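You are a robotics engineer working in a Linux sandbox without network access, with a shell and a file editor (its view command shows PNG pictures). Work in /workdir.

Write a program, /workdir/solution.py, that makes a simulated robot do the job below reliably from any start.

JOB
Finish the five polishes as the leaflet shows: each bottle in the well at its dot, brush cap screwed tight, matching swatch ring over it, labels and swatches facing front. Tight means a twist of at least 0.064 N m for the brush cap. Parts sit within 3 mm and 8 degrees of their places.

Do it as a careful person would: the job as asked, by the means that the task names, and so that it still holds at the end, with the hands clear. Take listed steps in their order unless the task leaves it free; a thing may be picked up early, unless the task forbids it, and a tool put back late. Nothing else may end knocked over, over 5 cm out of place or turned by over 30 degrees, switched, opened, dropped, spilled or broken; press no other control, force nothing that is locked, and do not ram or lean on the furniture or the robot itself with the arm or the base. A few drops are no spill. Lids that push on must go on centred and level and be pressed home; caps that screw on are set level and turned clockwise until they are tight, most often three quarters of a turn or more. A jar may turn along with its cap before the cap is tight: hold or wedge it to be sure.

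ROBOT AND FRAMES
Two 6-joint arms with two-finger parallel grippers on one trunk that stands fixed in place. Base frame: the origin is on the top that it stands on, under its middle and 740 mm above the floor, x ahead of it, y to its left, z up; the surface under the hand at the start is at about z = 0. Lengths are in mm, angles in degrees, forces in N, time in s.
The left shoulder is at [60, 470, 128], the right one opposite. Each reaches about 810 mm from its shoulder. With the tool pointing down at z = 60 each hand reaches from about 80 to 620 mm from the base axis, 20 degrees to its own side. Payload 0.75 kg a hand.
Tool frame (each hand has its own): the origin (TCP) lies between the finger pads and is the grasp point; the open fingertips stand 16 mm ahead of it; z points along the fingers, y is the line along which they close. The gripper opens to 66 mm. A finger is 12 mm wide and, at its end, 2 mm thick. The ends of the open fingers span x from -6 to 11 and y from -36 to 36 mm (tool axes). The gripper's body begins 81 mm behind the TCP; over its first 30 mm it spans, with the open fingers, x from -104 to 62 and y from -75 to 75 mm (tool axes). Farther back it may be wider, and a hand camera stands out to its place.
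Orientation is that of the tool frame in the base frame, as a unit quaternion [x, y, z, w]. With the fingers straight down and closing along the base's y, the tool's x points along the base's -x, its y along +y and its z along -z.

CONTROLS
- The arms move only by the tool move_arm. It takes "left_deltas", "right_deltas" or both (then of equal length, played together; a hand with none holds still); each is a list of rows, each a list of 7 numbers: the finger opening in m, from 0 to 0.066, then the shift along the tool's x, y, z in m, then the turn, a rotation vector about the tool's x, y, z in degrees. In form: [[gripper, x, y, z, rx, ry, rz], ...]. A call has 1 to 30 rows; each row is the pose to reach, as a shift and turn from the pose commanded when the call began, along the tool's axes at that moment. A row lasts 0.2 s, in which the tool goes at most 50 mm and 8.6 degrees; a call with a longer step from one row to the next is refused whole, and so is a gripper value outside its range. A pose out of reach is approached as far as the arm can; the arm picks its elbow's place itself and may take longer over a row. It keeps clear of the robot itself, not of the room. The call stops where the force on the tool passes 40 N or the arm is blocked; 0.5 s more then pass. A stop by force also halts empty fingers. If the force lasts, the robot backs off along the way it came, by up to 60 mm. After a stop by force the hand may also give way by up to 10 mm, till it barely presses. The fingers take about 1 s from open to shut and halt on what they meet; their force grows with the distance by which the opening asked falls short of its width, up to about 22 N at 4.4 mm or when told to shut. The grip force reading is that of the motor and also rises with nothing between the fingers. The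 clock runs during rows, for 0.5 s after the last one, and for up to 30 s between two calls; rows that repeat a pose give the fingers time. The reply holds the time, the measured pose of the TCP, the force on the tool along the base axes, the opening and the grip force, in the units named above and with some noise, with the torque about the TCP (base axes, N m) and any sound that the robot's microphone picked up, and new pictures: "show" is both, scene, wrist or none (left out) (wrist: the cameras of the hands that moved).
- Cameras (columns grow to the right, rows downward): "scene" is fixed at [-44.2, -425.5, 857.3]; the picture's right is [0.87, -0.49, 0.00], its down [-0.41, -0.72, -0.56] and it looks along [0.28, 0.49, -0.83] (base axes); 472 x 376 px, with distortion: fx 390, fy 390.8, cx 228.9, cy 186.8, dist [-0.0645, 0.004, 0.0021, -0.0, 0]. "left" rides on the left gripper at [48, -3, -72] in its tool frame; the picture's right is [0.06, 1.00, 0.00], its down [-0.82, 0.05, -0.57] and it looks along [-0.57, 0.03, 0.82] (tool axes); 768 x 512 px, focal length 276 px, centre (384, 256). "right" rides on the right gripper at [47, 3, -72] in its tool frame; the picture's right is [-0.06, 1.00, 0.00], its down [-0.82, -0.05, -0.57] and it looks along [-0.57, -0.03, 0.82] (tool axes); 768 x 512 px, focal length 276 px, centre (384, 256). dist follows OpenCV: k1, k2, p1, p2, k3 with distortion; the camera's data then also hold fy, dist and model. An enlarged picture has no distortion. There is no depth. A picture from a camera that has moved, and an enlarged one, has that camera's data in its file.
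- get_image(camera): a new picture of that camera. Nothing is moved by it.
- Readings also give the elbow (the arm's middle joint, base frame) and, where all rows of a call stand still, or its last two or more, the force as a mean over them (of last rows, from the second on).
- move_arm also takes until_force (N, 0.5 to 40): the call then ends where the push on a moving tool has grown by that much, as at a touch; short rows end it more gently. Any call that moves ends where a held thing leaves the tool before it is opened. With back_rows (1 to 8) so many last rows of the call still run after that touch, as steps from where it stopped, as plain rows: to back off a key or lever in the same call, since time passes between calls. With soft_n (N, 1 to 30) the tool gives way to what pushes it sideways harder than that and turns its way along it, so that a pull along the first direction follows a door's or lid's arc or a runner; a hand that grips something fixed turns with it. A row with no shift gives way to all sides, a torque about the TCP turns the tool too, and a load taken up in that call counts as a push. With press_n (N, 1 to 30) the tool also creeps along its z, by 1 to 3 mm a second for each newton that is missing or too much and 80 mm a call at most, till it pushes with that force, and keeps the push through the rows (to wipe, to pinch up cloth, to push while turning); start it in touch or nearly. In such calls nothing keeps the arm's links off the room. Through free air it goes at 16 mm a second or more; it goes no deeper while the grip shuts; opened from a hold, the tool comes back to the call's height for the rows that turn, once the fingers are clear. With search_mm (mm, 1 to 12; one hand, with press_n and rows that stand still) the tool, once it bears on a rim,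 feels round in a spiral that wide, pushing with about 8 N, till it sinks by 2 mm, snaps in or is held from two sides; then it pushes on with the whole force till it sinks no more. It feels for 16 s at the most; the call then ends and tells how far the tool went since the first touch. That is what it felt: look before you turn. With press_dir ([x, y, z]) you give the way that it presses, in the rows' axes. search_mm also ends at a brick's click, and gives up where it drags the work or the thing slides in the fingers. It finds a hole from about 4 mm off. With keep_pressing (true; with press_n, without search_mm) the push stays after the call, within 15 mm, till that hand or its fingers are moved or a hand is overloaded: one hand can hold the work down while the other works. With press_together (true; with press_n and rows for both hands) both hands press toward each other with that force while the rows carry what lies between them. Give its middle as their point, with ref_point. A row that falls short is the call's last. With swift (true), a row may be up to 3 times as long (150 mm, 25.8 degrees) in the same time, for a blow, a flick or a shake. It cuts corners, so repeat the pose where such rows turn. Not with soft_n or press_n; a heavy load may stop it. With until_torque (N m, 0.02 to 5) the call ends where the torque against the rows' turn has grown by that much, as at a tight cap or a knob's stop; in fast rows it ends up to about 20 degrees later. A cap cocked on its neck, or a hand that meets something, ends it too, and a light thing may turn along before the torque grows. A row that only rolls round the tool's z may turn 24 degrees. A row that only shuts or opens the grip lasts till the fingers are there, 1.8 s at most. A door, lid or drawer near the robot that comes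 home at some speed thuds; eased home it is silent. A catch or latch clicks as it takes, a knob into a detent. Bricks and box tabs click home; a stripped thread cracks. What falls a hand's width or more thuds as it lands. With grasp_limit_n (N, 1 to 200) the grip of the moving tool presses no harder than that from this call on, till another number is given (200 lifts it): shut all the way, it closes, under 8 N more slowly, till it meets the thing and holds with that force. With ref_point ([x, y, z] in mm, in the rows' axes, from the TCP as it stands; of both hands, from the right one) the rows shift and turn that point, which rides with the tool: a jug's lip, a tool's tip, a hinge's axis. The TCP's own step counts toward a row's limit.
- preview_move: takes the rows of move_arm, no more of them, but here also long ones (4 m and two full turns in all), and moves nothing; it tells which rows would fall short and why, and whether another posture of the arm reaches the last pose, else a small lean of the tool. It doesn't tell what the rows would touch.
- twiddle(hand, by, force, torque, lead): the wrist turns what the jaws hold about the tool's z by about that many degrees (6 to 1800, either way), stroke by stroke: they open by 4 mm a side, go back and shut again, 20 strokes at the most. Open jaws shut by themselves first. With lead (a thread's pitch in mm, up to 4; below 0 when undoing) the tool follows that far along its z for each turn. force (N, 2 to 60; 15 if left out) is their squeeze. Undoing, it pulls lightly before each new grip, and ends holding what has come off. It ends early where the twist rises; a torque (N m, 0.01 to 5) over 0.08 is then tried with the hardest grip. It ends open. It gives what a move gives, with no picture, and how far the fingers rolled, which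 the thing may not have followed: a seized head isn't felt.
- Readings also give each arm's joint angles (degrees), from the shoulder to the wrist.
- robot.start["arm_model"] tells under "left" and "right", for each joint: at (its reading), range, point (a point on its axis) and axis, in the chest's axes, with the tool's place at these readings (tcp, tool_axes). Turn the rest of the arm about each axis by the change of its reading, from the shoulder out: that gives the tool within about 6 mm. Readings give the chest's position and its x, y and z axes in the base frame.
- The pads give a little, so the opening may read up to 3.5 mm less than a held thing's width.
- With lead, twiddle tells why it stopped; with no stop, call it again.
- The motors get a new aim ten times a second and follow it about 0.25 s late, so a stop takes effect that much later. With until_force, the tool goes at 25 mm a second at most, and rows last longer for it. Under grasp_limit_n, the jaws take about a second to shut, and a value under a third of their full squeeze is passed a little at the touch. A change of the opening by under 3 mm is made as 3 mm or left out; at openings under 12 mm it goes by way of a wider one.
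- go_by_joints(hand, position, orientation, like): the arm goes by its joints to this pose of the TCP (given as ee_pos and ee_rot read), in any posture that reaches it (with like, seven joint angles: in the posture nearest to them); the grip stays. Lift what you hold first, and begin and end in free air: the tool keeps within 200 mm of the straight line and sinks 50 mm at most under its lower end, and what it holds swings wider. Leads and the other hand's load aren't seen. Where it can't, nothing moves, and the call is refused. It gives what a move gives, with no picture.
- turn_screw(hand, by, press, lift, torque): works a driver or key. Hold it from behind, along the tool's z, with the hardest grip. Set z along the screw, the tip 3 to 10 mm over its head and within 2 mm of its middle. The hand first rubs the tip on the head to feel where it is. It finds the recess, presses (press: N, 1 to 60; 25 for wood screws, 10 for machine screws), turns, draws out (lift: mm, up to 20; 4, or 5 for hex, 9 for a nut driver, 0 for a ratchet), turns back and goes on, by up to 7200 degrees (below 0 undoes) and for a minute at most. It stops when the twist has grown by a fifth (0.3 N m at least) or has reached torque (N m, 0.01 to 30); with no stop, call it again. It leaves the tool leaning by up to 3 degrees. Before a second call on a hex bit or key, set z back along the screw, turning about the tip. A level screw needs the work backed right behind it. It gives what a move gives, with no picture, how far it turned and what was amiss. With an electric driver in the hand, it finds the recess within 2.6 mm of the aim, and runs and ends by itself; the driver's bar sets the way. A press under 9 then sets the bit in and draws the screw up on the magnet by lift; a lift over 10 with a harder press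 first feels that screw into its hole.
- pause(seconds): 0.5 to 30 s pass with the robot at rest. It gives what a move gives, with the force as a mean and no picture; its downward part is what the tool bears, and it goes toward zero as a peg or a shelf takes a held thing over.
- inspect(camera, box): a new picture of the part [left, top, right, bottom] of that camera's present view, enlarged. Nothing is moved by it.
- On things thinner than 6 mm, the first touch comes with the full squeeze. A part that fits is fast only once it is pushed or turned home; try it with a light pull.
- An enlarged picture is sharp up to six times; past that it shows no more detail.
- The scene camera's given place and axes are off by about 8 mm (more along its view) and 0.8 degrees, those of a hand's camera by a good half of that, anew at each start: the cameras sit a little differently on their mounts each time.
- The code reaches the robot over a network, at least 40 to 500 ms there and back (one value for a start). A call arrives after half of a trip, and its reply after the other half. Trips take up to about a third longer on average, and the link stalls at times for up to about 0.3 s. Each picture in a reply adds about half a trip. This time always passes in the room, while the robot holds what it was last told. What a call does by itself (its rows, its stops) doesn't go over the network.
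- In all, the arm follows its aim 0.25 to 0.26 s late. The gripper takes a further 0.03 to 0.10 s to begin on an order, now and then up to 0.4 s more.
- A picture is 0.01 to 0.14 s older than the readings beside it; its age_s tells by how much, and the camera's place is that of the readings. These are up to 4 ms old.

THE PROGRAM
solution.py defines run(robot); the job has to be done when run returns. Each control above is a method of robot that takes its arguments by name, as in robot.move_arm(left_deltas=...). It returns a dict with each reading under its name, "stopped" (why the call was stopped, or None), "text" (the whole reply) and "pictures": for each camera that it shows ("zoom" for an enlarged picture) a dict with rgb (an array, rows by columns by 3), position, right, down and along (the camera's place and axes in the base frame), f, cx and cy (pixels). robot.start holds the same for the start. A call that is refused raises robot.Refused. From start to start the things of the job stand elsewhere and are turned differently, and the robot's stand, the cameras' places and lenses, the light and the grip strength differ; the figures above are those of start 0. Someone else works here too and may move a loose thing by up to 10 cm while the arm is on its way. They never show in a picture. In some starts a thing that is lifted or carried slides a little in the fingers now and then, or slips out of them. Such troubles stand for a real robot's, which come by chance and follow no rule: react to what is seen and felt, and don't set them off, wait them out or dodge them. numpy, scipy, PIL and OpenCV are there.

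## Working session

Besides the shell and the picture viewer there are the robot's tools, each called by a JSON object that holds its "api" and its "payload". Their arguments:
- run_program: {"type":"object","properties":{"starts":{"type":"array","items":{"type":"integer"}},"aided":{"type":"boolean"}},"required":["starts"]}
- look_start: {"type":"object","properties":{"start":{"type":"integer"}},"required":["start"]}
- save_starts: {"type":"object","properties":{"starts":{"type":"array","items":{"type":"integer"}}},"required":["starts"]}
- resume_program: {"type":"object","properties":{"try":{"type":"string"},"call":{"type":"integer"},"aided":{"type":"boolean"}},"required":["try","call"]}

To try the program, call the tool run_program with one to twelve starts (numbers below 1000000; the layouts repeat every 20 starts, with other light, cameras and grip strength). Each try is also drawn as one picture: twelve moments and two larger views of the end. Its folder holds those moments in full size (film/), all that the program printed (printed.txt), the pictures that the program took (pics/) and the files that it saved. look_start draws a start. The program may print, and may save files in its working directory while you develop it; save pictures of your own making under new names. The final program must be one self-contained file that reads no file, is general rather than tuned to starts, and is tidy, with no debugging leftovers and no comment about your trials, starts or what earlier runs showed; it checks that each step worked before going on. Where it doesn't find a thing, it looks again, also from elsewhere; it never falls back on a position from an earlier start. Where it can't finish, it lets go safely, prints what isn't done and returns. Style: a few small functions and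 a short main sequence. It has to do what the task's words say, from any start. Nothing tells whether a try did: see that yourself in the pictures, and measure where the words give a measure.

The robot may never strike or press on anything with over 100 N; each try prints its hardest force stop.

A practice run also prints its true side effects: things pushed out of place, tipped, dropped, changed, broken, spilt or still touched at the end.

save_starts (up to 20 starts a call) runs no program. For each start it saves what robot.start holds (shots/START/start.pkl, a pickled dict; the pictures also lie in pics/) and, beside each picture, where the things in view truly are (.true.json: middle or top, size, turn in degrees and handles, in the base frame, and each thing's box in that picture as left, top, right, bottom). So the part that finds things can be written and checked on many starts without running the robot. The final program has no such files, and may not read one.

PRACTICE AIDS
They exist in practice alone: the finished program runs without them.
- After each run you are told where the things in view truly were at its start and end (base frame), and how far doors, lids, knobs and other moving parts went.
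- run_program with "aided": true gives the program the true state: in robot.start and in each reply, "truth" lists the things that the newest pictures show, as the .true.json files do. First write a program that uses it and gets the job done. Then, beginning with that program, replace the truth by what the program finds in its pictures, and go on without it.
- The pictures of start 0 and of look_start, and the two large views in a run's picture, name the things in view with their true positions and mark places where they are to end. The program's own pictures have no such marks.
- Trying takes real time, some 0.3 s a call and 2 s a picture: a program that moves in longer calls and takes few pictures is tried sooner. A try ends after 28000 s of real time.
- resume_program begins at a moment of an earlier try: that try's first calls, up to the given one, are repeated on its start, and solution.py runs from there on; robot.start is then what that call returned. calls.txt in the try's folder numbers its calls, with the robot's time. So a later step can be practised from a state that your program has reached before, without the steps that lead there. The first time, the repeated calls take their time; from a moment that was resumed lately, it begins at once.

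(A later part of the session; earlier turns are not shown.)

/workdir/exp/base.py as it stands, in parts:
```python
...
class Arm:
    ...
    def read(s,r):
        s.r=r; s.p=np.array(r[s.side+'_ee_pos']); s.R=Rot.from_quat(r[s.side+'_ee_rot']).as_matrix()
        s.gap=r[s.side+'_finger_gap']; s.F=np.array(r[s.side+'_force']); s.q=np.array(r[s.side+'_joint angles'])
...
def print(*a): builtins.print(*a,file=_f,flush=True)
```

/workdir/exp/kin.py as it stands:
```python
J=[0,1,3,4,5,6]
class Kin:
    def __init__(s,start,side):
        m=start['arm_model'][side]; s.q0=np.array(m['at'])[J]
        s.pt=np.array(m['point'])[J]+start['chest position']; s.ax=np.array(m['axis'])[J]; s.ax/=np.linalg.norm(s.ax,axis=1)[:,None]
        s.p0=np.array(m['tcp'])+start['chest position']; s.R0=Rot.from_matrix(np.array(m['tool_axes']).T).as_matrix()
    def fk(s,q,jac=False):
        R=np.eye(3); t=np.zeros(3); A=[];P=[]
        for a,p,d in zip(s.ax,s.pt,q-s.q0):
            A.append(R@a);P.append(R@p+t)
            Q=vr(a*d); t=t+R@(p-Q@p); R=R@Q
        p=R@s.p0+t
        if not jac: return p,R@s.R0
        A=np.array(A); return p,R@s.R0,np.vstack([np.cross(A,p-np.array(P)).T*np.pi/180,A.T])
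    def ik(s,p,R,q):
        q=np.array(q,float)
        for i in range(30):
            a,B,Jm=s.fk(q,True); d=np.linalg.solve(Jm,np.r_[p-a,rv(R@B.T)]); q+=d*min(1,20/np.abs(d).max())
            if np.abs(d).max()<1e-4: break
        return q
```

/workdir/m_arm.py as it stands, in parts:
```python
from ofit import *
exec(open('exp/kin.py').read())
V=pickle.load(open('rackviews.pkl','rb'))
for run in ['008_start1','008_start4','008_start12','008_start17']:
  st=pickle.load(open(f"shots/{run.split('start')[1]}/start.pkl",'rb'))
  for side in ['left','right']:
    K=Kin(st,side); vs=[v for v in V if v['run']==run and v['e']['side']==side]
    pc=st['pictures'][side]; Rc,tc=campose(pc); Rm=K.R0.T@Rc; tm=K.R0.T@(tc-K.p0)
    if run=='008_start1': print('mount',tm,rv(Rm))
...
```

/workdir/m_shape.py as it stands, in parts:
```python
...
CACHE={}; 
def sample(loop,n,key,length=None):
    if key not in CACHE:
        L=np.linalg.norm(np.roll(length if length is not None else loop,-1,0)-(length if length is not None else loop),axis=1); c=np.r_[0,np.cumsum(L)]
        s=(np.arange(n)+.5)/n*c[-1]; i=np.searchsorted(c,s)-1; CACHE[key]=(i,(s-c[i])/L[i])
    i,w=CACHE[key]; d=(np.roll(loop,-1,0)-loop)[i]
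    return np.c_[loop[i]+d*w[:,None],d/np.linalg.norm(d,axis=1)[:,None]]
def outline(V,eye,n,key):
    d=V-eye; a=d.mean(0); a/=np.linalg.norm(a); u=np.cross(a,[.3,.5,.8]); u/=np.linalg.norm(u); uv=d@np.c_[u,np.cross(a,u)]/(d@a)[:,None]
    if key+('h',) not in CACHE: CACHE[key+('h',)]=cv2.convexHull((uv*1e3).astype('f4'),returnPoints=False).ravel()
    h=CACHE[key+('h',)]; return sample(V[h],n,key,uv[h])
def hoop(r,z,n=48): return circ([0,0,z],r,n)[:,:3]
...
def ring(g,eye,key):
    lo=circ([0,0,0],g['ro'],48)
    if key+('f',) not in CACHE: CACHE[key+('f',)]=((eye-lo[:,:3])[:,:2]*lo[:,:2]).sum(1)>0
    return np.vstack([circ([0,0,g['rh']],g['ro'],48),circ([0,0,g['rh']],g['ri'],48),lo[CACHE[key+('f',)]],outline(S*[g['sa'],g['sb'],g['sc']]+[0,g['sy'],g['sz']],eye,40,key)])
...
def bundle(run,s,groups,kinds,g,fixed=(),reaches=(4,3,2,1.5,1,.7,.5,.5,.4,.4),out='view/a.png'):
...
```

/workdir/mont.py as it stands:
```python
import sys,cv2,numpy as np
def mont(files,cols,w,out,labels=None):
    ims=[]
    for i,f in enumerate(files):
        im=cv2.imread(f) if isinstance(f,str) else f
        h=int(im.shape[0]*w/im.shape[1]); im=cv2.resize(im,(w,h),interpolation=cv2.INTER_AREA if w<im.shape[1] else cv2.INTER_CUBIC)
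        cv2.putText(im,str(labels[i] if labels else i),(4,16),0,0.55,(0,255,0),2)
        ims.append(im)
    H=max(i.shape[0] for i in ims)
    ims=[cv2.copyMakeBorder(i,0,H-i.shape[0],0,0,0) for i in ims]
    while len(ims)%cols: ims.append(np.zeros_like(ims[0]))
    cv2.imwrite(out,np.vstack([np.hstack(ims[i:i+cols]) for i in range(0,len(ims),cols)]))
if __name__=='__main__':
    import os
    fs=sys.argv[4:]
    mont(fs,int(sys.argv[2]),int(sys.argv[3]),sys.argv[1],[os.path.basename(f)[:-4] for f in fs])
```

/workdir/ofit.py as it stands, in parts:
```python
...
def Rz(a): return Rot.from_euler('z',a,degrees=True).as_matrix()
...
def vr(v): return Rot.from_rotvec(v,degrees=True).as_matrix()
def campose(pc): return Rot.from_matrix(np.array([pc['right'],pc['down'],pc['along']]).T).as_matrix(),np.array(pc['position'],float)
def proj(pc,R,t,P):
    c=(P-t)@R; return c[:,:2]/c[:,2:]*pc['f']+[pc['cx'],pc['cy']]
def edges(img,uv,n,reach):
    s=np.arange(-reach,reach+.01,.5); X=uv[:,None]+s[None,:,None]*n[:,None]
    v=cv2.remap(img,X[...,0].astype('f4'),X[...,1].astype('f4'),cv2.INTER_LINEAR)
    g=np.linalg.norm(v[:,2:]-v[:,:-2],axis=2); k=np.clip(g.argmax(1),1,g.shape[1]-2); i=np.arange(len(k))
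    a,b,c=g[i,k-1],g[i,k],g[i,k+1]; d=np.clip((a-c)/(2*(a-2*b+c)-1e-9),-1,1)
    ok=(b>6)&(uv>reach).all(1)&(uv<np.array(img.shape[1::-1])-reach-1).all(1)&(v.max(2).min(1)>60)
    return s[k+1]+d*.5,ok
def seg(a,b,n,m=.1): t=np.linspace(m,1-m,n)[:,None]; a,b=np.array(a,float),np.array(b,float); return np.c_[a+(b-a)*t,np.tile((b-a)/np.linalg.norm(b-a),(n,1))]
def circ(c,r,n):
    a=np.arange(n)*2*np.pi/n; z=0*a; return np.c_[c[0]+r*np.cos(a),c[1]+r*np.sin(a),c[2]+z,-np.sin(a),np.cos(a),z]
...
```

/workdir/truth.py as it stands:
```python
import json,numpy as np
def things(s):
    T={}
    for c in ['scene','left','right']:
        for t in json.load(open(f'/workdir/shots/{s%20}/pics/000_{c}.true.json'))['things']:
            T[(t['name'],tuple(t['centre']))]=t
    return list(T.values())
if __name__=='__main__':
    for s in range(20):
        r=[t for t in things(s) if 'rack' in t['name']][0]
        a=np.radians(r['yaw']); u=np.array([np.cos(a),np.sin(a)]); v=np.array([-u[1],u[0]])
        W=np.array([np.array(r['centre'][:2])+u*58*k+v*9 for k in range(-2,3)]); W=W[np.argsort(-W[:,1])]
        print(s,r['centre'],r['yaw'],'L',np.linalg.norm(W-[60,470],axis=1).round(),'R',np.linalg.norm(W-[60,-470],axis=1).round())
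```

View /workdir/view/a.png

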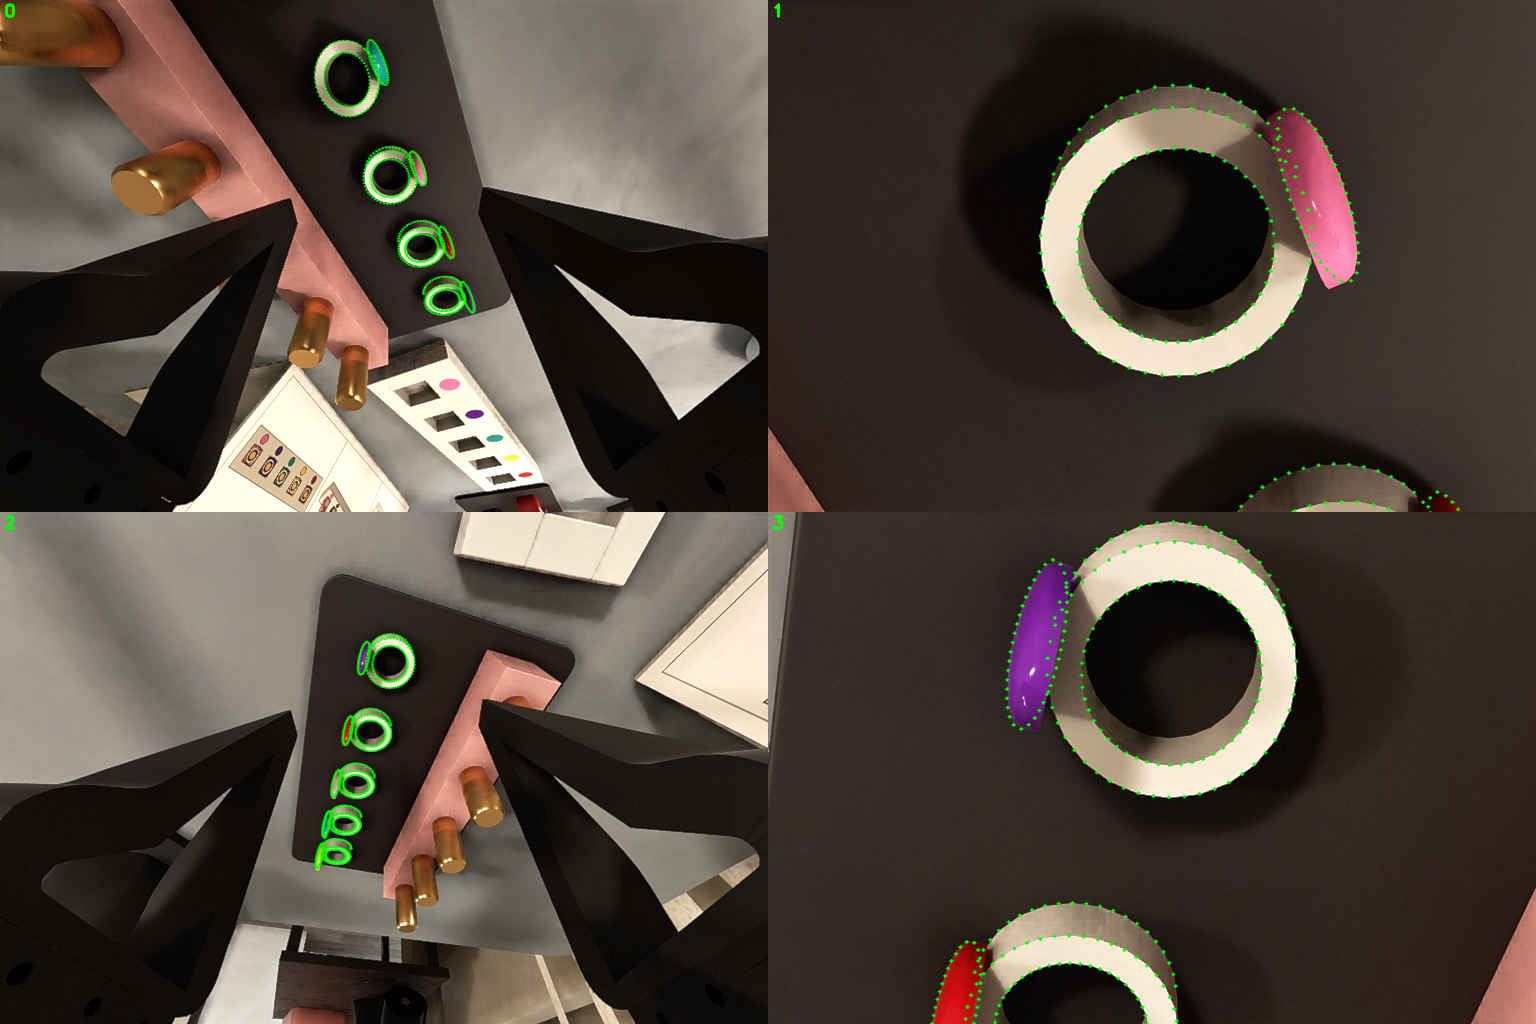

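View /workdir/view/b.png

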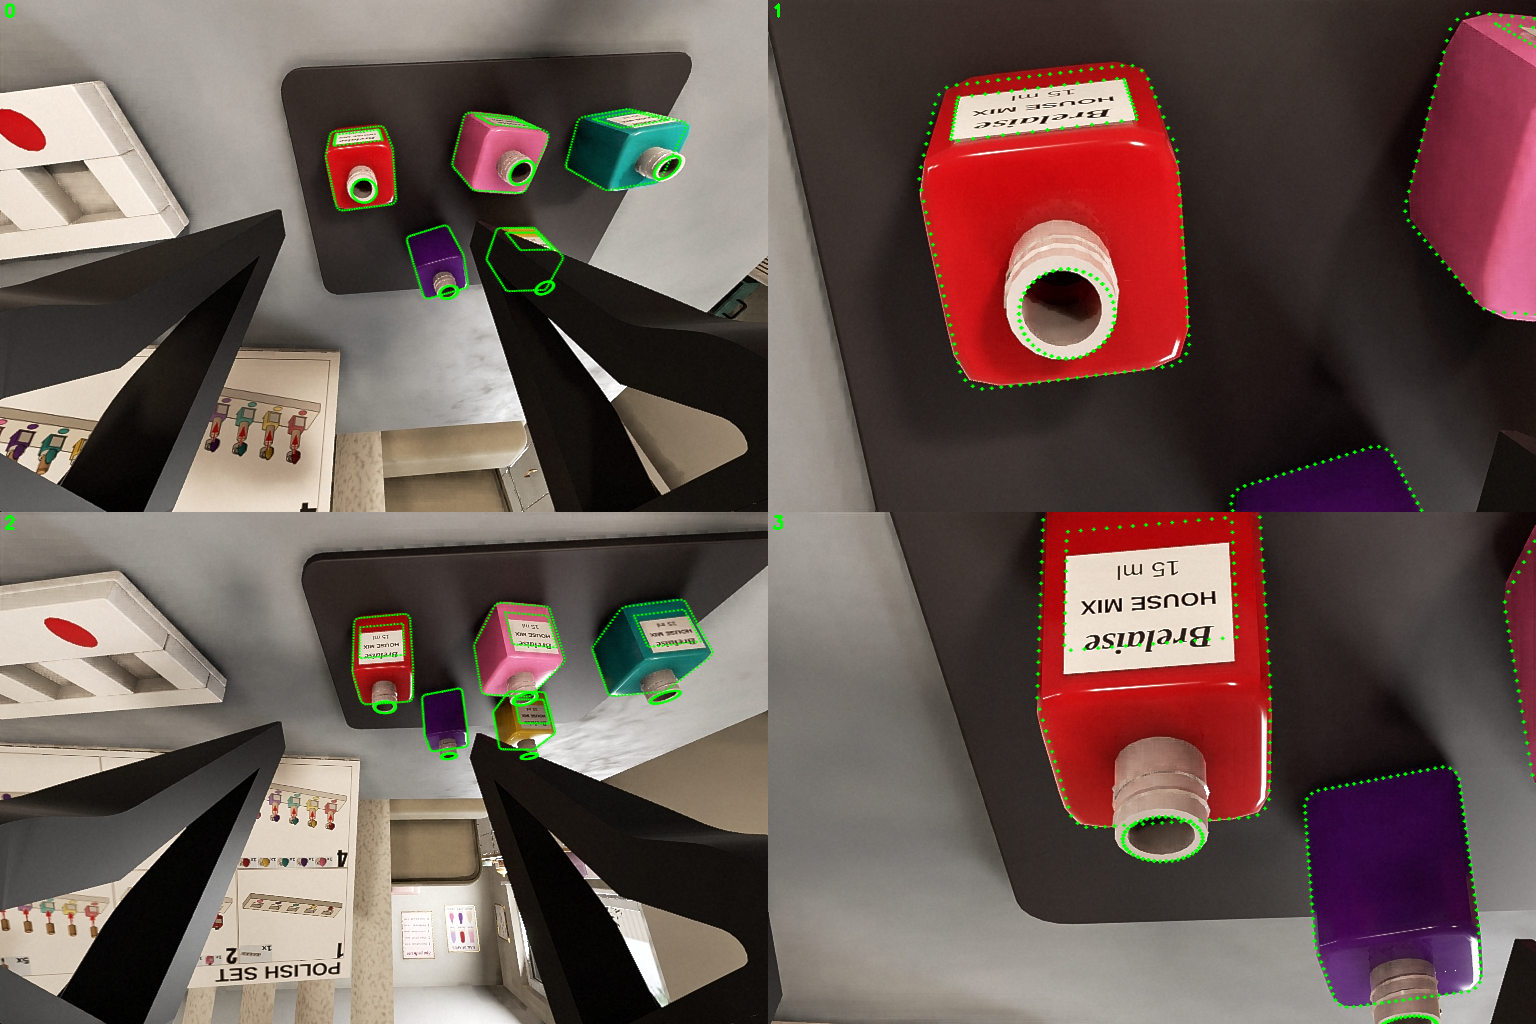

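```bash
cd /workdir; cat > m_shape2.py <<'EOF'
from m_shape import *
def rsq(w,r,z):
    a=np.radians([0,30,60,90]); q=np.c_[w-r+r*np.cos(a),w-r+r*np.sin(a),a*0+z]
    return np.vstack([q@Rz(90*k).T for k in range(4)])
def bottle(g,eye,key):
    V=np.vstack([rsq(g['bw']-g['c0'],g['br'],0),rsq(g['bw'],g['br'],g['d0']),rsq(g['bw'],g['br'],g['bh']-g['d1']),rsq(g['bw']-g['c1'],g['br'],g['bh'])])
    E=[outline(V,eye,100,key),circ([0,0,g['nz']],g['no'],40),circ([0,0,g['nz']],g['ni'],40)]
    lo=circ([0,0,g['bh']],g['no'],40)
    if key+('g',) not in CACHE: CACHE[key+('g',)]=((eye-lo[:,:3])[:,:2]*lo[:,:2]).sum(1)>0
    E.append(lo[CACHE[key+('g',)]])
    if key+('f',) not in CACHE: CACHE[key+('f',)]=eye[1]<-22
    if CACHE[key+('f',)]: E.append(sample(np.array([[-g['lw'],-g['ly'],g['l0']],[g['lw'],-g['ly'],g['l0']],[g['lw'],-g['ly'],g['l1']],[-g['lw'],-g['ly'],g['l1']]]),48,key+('l',)))
    return np.vstack(E)
bundle('007_start5',5,[(17,18),(19,20)],[('bottle',bottle,6)],dict(bw=14.8,br=3.5,bh=36,c0=1,d0=1,c1=1,d1=1,nz=47,no=6.2,ni=4.4,lw=11,ly=15,l0=13.5,l1=32.5),fixed=['nz'],reaches=(1.5,1.5,1,1,1,.7,.7,.5,.5,.5,.4,.4),out='view/b.png')
def cap(g,eye,key):
    V=np.vstack([hoop(g['cr'],-g['ch']),hoop(g['cr'],-g['cc']),hoop(g['ct'],0)])
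    return np.vstack([circ([0,0,0],g['ct'],40),outline(V,eye,80,key)])
bundle('007_start5',5,[(10,11),(12,),(6,),(8,)],[('cap',cap,72),('ring',lambda g,e,k:ring(dict(ro=13.5,ri=9.75,rh=9,sa=8.1,sb=2.5,sc=12.4,sy=-14.8,sz=12),e,k),6)],dict(cr=9,ct=7.8,cc=2,ch=32),reaches=(1.5,1.5,1,1,1,.7,.7,.5,.5,.5,.4,.4),out='view/a.png')
a=cv2.imread('view/b.png'); b=cv2.imread('view/a.png')
cv2.imwrite('view/a.png',np.vstack([np.hstack([a[:512,768:],a[512:,768:]]),b[:512]]))
EOF
time python3 m_shape2.py
```

```text
{'bw': 14.99, 'br': 5.14, 'bh': 35.96, 'c0': 2.35, 'd0': 1.77, 'c1': 1.26, 'd1': 1.36, 'nz': 47.0, 'no': 6.14, 'ni': 4.42, 'lw': 10.57, 'ly': 15.38, 'l0': 13.77, 'l1': 32.94}
sd [0.05 0.16 0.09 0.26 0.16 0.16 0.15 0.03 0.03 0.05 0.08 0.16 0.12]
[[ 4.63 -1.88 -2.98 -0.05  4.13 -6.97]
 [ 2.72 -3.55 -2.83  6.66  1.09 -5.12]] [-0.13 -0.05 -0.17 -0.1  -0.02 -0.1  -0.03  0.03 -0.46  0.06 -0.02  0.    0.19  0.07  0.04]
{'cr': 8.96, 'ct': 7.18, 'cc': 2.41, 'ch': 34.0}
sd [0.04 0.03 0.17 0.21]
[[-1.8  -0.53 -1.7   3.68 -0.12  0.55]
 [-1.11  0.57 -1.61  4.69 -0.51  2.48]
 [-0.87 -0.44 -1.5   0.28  1.07  1.98]
 [-2.04  0.49 -1.35  3.23 -2.07  1.9 ]] [-0.    0.13  0.    0.04  0.01  0.    0.09 -0.08  0.01  0.13 -0.    0.01  0.11 -0.03 -0.   -0.04  0.03 -0.   -0.04  0.04 -0.   -0.08 -0.04  0.   -0.13 -0.05  0.   -0.09
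 -0.01  0.  ]
real	0m34.014s
user	0m39.151s
sys	0m0.755s
```

View /workdir/view/a.png

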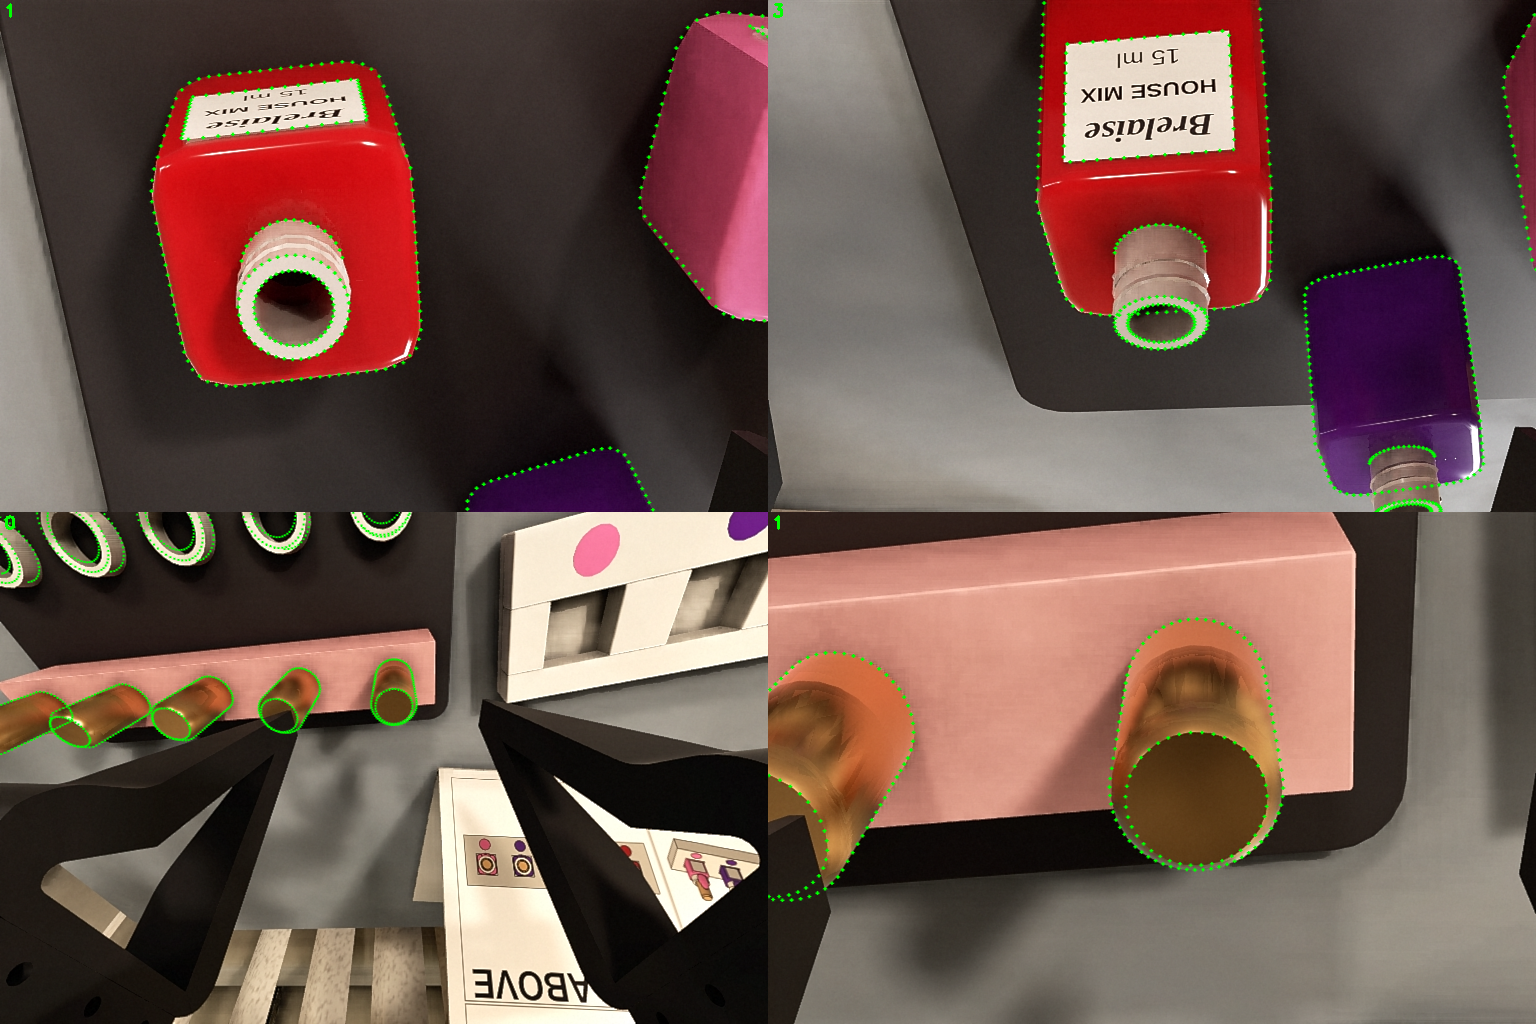

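```bash
cd /workdir; cat > m_f0.py <<'EOF'
from ofit import *
from mont import mont
ims=[]
for run in ['008_start1','008_start4','008_start12','008_start17']:
    log=pickle.load(open(f'runs/{run}/log.pkl','rb'))
    for side in ['left','right']:
        P=np.array([e['pic']['rgb'] for e in log if e['side']==side and not e['box']][:7]); 
        m=np.percentile(P,75,axis=0).astype('u1')
        ims.append(((m[150:330,200:570,::-1]/255.)**.6*255).astype('u1'))
mont(ims[:4],2,800,'view/a.png')
EOF
python3 m_f0.py
```

```text
(no output)
```

View /workdir/view/a.png

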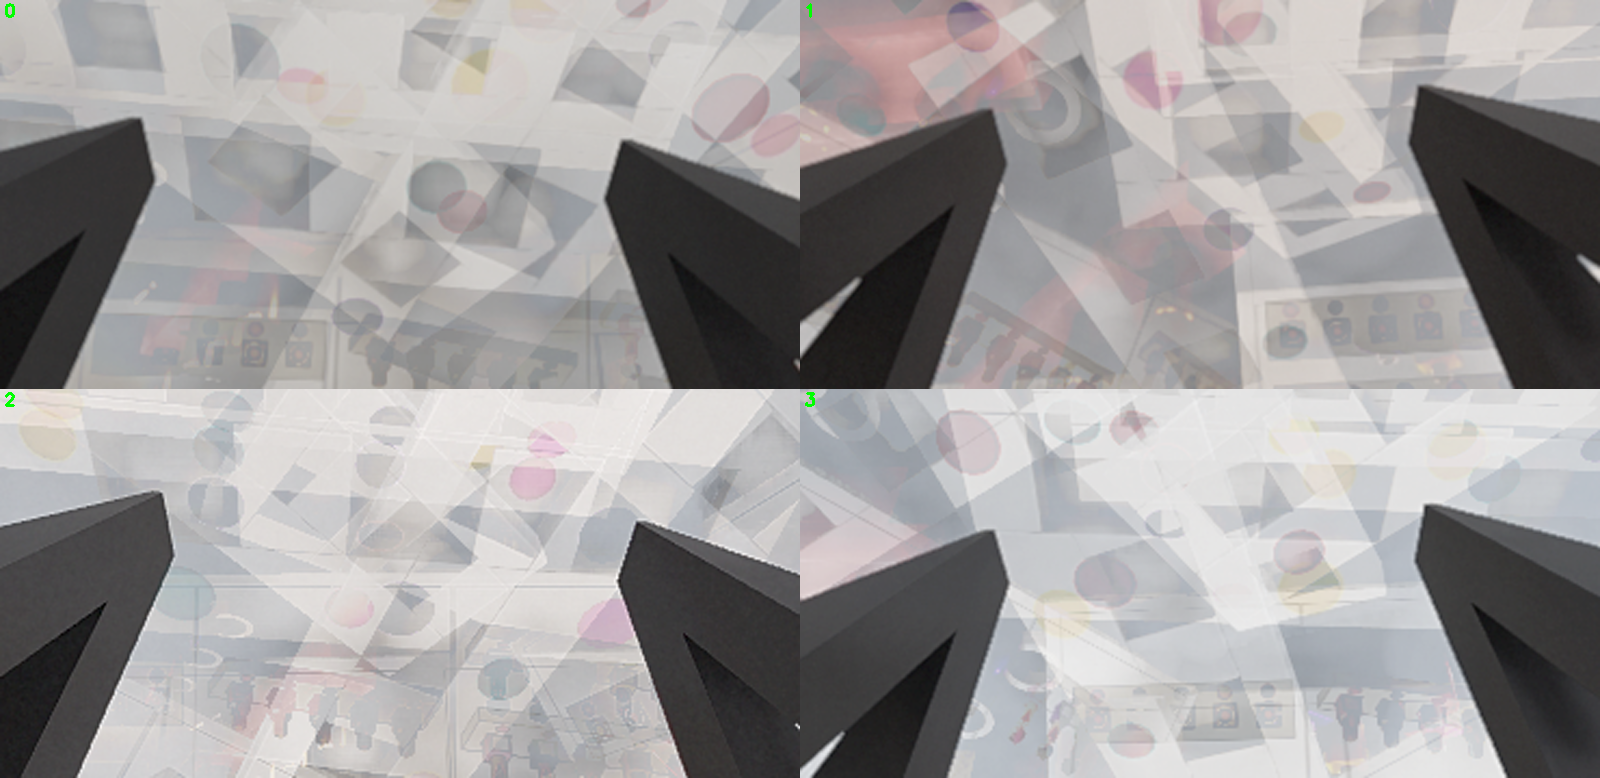

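```bash
cd /workdir; cat > m_f1.py <<'EOF'
from ofit import *
from mont import mont
exec(open('exp/kin.py').read())
I=[]
for run in ['008_start1','008_start4','008_start12','008_start17']:
    log=pickle.load(open(f'runs/{run}/log.pkl','rb')); st=pickle.load(open(f"shots/{run.split('start')[1]}/start.pkl",'rb'))
    for side in ['left','right']:
        es=[e for e in log if e['side']==side and not e['box']][:7]
        m=cv2.GaussianBlur(np.percentile(np.array([e['pic']['rgb'] for e in es]),75,axis=0).astype('f4'),(0,0),.8)
        Rc,tc=campose(es[0]['pic']); K=Kin(st,side); pc=st['pictures'][side]; Rc,tc=campose(pc)
        I.append(dict(img=m,R=K.R0.T@Rc,t=K.R0.T@(tc-K.p0),pc=pc,gap=np.mean([e['gap'] for e in es]),name=run+side))
def model(g,gap):
    E=[]
    for s in (1,-1):
        y=gap/2; A=[g[0],s*y,16]; B=[g[1],s*y,16]
        E+=[seg(A,B,10,.15),seg(B,[g[1]-g[2]*30,s*y,-14],16,.08),seg([g[0],s*(y+g[3]),16],[g[0]+g[4]*20,s*(y+g[3]+g[5]*20),-4],16,.08)]
    return np.vstack(E)
g=np.array([5,-5,.25,1.,.45,.35]); X=np.zeros((len(I),6))
for v,x in zip(I,X):
    gr=v['img'].mean(2); dark=(gr<np.percentile(gr[100:200,250:520],50)*.5).astype('u1'); n,l=cv2.connectedComponents(cv2.morphologyEx(dark,cv2.MORPH_OPEN,np.ones((3,3))))
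    pts=[]
    for s,c in ((1,560),(-1,200)):
        k=np.bincount(l[270:330,c-30:c+30].ravel())[1:].argmax()+1; yy,xx=np.nonzero(l==k); ok=(s*(xx-384)>0); yy,xx=yy[ok],xx[ok]; j=np.argmin(yy+s*xx*.5); pts.append((xx[j],yy[j]))
    f=lambda x:np.r_[(proj(v['pc'],vr(x[:3])@v['R'],v['t']+x[3:],np.array([[5,33,16],[5,-33,16.]]))-pts).ravel(),x/([.4]*3+[4]*3)]
    x[:]=least_squares(f,x).x
for reach in [8,6,4,3,2,2,2]:
    obs=[]
    for v,x in zip(I,X):
        M=model(g,v['gap']); R,t=vr(x[:3])@v['R'],v['t']+x[3:]; uv=proj(v['pc'],R,t,M[:,:3]); T=proj(v['pc'],R,t,M[:,:3]+M[:,3:]*.1)-uv; n=np.c_[T[:,1],-T[:,0]]; n/=np.linalg.norm(n,axis=1)[:,None]
        d,ok=edges(v['img']+60,uv,n,reach); obs.append((uv+n*d[:,None],n,ok))
    def res(z):
        g,X=z[:6],z[6:].reshape(-1,6); out=[]
        for v,x,(e,n,ok) in zip(I,X,obs):
            out.append((((proj(v['pc'],vr(x[:3])@v['R'],v['t']+x[3:],model(g,v['gap'])[:,:3])-e)*n).sum(1)*ok)/.5)
        return np.r_[np.concatenate(out),(X/([.3]*3+[4]*3)).ravel(),(g[0]+g[1])/.01,(g[4]-.45)/.1]
    s=least_squares(res,np.r_[g,X.ravel()],loss='soft_l1'); g,X=s.x[:6],s.x[6:].reshape(-1,6)
print(g,np.sqrt((s.fun[:-50]**2).mean())*.5)
for v,x in zip(I,X): print(v['name'],v['gap'].round(2),x[3:],x[:3],v['t'])
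print(X.mean(0))
EOF
python3 m_f1.py; python3 m_arm.py | grep -v "mode 0"
```

```text
[ 4.12 -4.12  0.17 11.69  0.53 -0.06] 0.363256869288906
008_start1left 66.0 [-6.34  2.48 13.08] [-0.62 -0.25  0.1 ] [ 48.27  -3.77 -72.  ]
008_start1right 66.0 [-5.73  0.34  0.56] [ 0.64 -0.16  0.8 ] [ 47.89   2.92 -71.73]
008_start4left 65.9 [-6.74  1.89 12.07] [ 0.55 -0.44  0.09] [ 47.98  -3.67 -72.5 ]
008_start4right 65.9 [-2.54 -2.01  4.48] [-0.18 -0.02  0.05] [ 47.94   2.94 -72.09]
008_start12left 65.9 [ 0.69  2.13 -2.14] [0.6  0.18 0.08] [ 47.83  -3.82 -72.36]
008_start12right 65.9 [-2.28  0.47 -1.49] [-0.43  0.3   0.57] [ 47.82   3.07 -72.22]
008_start17left 65.9 [ 1.7  -0.29 -6.61] [0.26 0.92 0.49] [ 47.83  -4.03 -72.03]
008_start17right 65.9 [-1.84  1.88  0.62] [ 1.2  -0.24  1.22] [ 47.84   2.78 -71.97]
[ 0.25  0.04  0.42 -2.88  0.86  2.57]
mount [ 48.27  -3.77 -72.  ] [-28.14 -26.36  83.62]
008_start1 left 7 ik-reading [0.05 0.23 0.29 0.23 0.34 0.3 ]
   mode 1 rms [0.29 0.27 0.35 0.06 0.1  0.03] dq [-0.02 -0.75  0.78  0.85 -1.15 -1.29] mount [-3.84  2.89 11.69] [-0.39 -0.01  0.01] base [-0.01 -0.36 -4.25]
mount [ 47.89   2.92 -71.73] [-26.92 -28.44  90.2 ]
008_start1 right 5 ik-reading [0.06 0.23 0.35 0.07 0.23 0.18]
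   mode 1 rms [0.32 0.17 0.34 0.06 0.13 0.03] dq [-0.55 -0.36 -0.21  0.46  1.93  2.55] mount [-2.51 -1.25  1.35] [ 0.   -0.33  0.12] base [-0.06  0.28  0.48]
008_start4 left 7 ik-reading [0.07 0.21 0.3  0.06 0.15 0.25]
   mode 1 rms [0.5  0.46 0.19 0.09 0.11 0.1 ] dq [ 0.38  0.14 -0.46 -2.7   1.51  0.81] mount [-3.94  1.19  9.67] [ 0.17 -0.39 -0.05] base [0.16 1.27 1.16]
008_start4 right 7 ik-reading [0.11 0.17 0.38 0.06 0.2  0.06]
   mode 1 rms [0.3  0.17 0.24 0.07 0.06 0.04] dq [ 0.18  0.4  -0.73 -1.94  1.3  -0.68] mount [ 1.18 -1.86  3.45] [-0.02 -0.35  0.  ] base [-0.41  0.39  0.51]
008_start12 left 7 ik-reading [0.07 0.1  0.21 0.07 0.27 0.36]
   mode 1 rms [0.38 0.29 0.48 0.09 0.13 0.03] dq [ 0.31 -0.38  0.98  0.55 -2.07 -1.59] mount [ 4.11  1.62 -1.79] [ 0.36 -0.42  0.03] base [ 0.08 -0.99 -2.29]
008_start12 right 7 ik-reading [0.07 0.26 0.42 0.19 0.24 0.13]
   mode 1 rms [0.32 0.47 0.53 0.1  0.12 0.05] dq [ 2.31  0.71 -0.76 -3.88 -1.59  4.99] mount [ 2.39 -0.26  0.2 ] [-0.47 -0.53  0.21] base [ 0.48 -0.64 -1.31]
008_start17 left 7 ik-reading [0.06 0.22 0.38 0.13 0.33 0.21]
   mode 1 rms [0.66 0.26 0.51 0.07 0.17 0.06] dq [-0.68 -1.07  0.46  1.34  0.45 -1.96] mount [ 5.03 -2.38 -5.79] [-0.5   0.34  0.11] base [ 0.43 -0.19 -2.94]
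008_start17 right 7 ik-reading [0.08 0.22 0.46 0.22 0.18 0.19]
   mode 1 rms [0.17 0.2  0.31 0.07 0.06 0.03] dq [ 0.61 -0.29  0.18 -1.05 -0.77  1.67] mount [ 1.57 -1.07  1.15] [ 0.29 -0.25  0.08] base [-0.05 -0.19 -0.74]
```

```bash
cd /workdir; cat > m_f2.py <<'EOF'
src=open('m_f1.py').read()
exec(src[:src.index('def model')])
ARM=np.array([[-.39,-.01,.01,-3.84,2.89,11.69],[0,-.33,.12,-2.51,-1.25,1.35],[.17,-.39,-.05,-3.94,1.19,9.67],[-.02,-.35,0,1.18,-1.86,3.45],[.36,-.42,.03,4.11,1.62,-1.79],[-.47,-.53,.21,2.39,-.26,.2],[-.5,.34,.11,5.03,-2.38,-5.79],[.29,-.25,.08,1.57,-1.07,1.15]])
def model(g,gap):
    E=[]
    for s in (1,-1):
        y=gap/2; A=[g[0],s*y,g[6]]; B=[g[1],s*y,g[7]]
        E+=[seg(A,B,10,.15),seg(B,[g[1]-g[2]*30,s*(y+g[8]*30),g[7]-30],16,.08),seg([g[0],s*(y+g[3]),g[6]],[g[0]+g[4]*20,s*(y+g[3]+g[5]*20),g[6]-20],16,.08)]
    return np.vstack(E)
g=np.array([8,-2,.2,1.,.45,.35,16,16,0]); g0=g.copy(); X=np.zeros((len(I),6))
for v,x in zip(I,X):
    gr=v['img'].mean(2); dark=(gr<np.percentile(gr[100:200,250:520],50)*.5).astype('u1'); n,l=cv2.connectedComponents(cv2.morphologyEx(dark,cv2.MORPH_OPEN,np.ones((3,3))))
    pts=[]
    for s,c in ((1,560),(-1,200)):
        k=np.bincount(l[270:330,c-30:c+30].ravel())[1:].argmax()+1; yy,xx=np.nonzero(l==k); ok=(s*(xx-384)>0); yy,xx=yy[ok],xx[ok]; j=np.argmin(yy+s*xx*.5); pts.append((xx[j],yy[j]))
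    f=lambda x:np.r_[(proj(v['pc'],vr(x[:3])@v['R'],v['t']+x[3:],np.array([[8,33,16],[8,-33,16.]]))-pts).ravel(),x/([.4]*3+[4]*3)]
    x[:]=least_squares(f,x).x
for reach in [12,10,8,6,4,3,2,2,2]:
    obs=[]
    for v,x in zip(I,X):
        M=model(g,v['gap']); R,t=vr(x[:3])@v['R'],v['t']+x[3:]; uv=proj(v['pc'],R,t,M[:,:3]); T=proj(v['pc'],R,t,M[:,:3]+M[:,3:]*.1)-uv; n=np.c_[T[:,1],-T[:,0]]; n/=np.linalg.norm(n,axis=1)[:,None]
        d,ok=edges(np.minimum(v['img'],150)+60,uv,n,reach); obs.append((uv+n*d[:,None],n,ok))
    def res(z):
        g,X=z[:9],z[9:].reshape(-1,6); out=[]
        for v,x,(e,n,ok) in zip(I,X,obs):
            out.append((((proj(v['pc'],vr(x[:3])@v['R'],v['t']+x[3:],model(g,v['gap'])[:,:3])-e)*n).sum(1)*ok)/.5)
        return np.r_[np.concatenate(out),((X-ARM*[0,0,0,1,1,1])/([.3]*3+[.6,.6,1.5])).ravel(),(g-g0)/[3,3,.3,1,.2,.2,1,1,.03]]
    s=least_squares(res,np.r_[g,X.ravel()],loss='soft_l1'); g,X=s.x[:9],s.x[9:].reshape(-1,6)
print(g.round(3).tolist(),np.sqrt((s.fun[:-57]**2).mean())*.5)
for v,x,a in zip(I,X,ARM): print(v['name'],x[3:],x[:3],x-a)
print(X.mean(0)); print((s.fun[:-57].reshape(8,-1)*.5).mean(0))
EOF
python3 m_f2.py
```

```text
[9.085, -0.834, 0.319, 1.377, 0.204, 0.423, 15.913, 16.037, 0.076] 0.15300548961229343
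008_start1left [-3.56  2.86 12.8 ] [-0.51  0.08  0.36] [-0.12  0.09  0.35  0.28 -0.03  1.11]
008_start1right [-2.45 -1.26  0.44] [ 0.17 -0.18 -0.11] [ 0.17  0.15 -0.23  0.06 -0.01 -0.91]
008_start4left [-3.95  0.91 11.96] [ 0.12 -0.21 -0.29] [-0.05  0.18 -0.24 -0.01 -0.28  2.29]
008_start4right [ 0.72 -1.65  4.56] [-0.03 -0.02  0.17] [-0.01  0.33  0.17 -0.46  0.21  1.11]
008_start12left [ 4.45  1.22 -1.87] [ 0.24 -0.11 -0.23] [-0.12  0.31 -0.26  0.34 -0.4  -0.08]
008_start12right [ 1.45  0.42 -1.25] [-0.31 -0.03  0.28] [ 0.16  0.5   0.07 -0.94  0.68 -1.45]
008_start17left [ 5.65 -2.11 -6.13] [-0.49  0.58  0.02] [ 0.01  0.24 -0.09  0.62  0.27 -0.34]
008_start17right [ 1.3  -1.    0.37] [ 0.33  0.11 -0.31] [ 0.04  0.36 -0.39 -0.27  0.07 -0.78]
[-0.06  0.03 -0.01  0.45 -0.08  2.61]
[-0.02  0.02 -0.04 -0.03  0.03 -0.    0.01  0.03 -0.01  0.02  0.08  0.01 -0.06 -0.1  -0.04 -0.1   0.03  0.05  0.05  0.04  0.03 -0.02  0.01  0.04 -0.01 -0.05  0.14  0.08
  0.13  0.11 -0.06 -0.07 -0.01 -0.07 -0.04 -0.18 -0.05 -0.02 -0.01  0.06  0.02 -0.04  0.01 -0.06  0.03 -0.    0.02 -0.04 -0.05  0.01  0.05 -0.04 -0.04  0.02  0.02  0.05
 -0.04 -0.03  0.04 -0.06  0.06 -0.05 -0.02  0.04  0.01  0.05  0.05  0.02  0.08 -0.    0.02  0.03 -0.03  0.04  0.05  0.01  0.07  0.01 -0.02 -0.07 -0.01 -0.06 -0.07 -0.08]
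```

```bash
cd /workdir; cat > m_shape3.py <<'EOF'
from m_shape import *
def ring(g,eye,key):
    lo=circ([0,0,0],g['ro'],48)
    if key+('f',) not in CACHE: CACHE[key+('f',)]=((eye-lo[:,:3])[:,:2]*lo[:,:2]).sum(1)>0
    a=np.arange(24)*np.pi/12; V=np.vstack([np.c_[g['sa']*k*np.cos(a),0*a+y,g['sz']+g['sc']*k*np.sin(a)] for y,k in ((g['y0'],g['k0']),(g['y1'],1),(g['y2'],g['k2']))])
    return np.vstack([circ([0,0,g['rh']],g['ro'],48),circ([0,0,g['rh']],g['ri'],48),lo[CACHE[key+('f',)]],outline(V,eye,60,key)])
bundle('007_start5',5,[(6,7),(8,9),(21,22),(5,)],[('ring',ring,6)],dict(ro=13.5,ri=9.75,rh=9,sa=8,sc=12,sz=13.5,y0=-13,k0=.9,y1=-15,y2=-17,k2=.75),reaches=(2,1.5,1.5,1,1,1,.7,.7,.5,.5,.5,.4,.4),out='view/a.png')
a=cv2.imread('view/a.png'); cv2.imwrite('view/a.png',np.hstack([a[:512,768:],a[1024:1536,768:]]))
EOF
time python3 m_shape3.py | head -2
```

```text
{'ro': 13.51, 'ri': 9.75, 'rh': 9.07, 'sa': 7.76, 'sc': 12.53, 'sz': 11.13, 'y0': -12.78, 'k0': 1.03, 'y1': -15.91, 'y2': -17.22, 'k2': 0.42}
sd [0.04 0.03 0.1  0.15 0.27 0.19 0.07 0.03 0.13 0.07 0.04]
real	0m14.014s
user	0m16.066s
sys	0m0.546s
```

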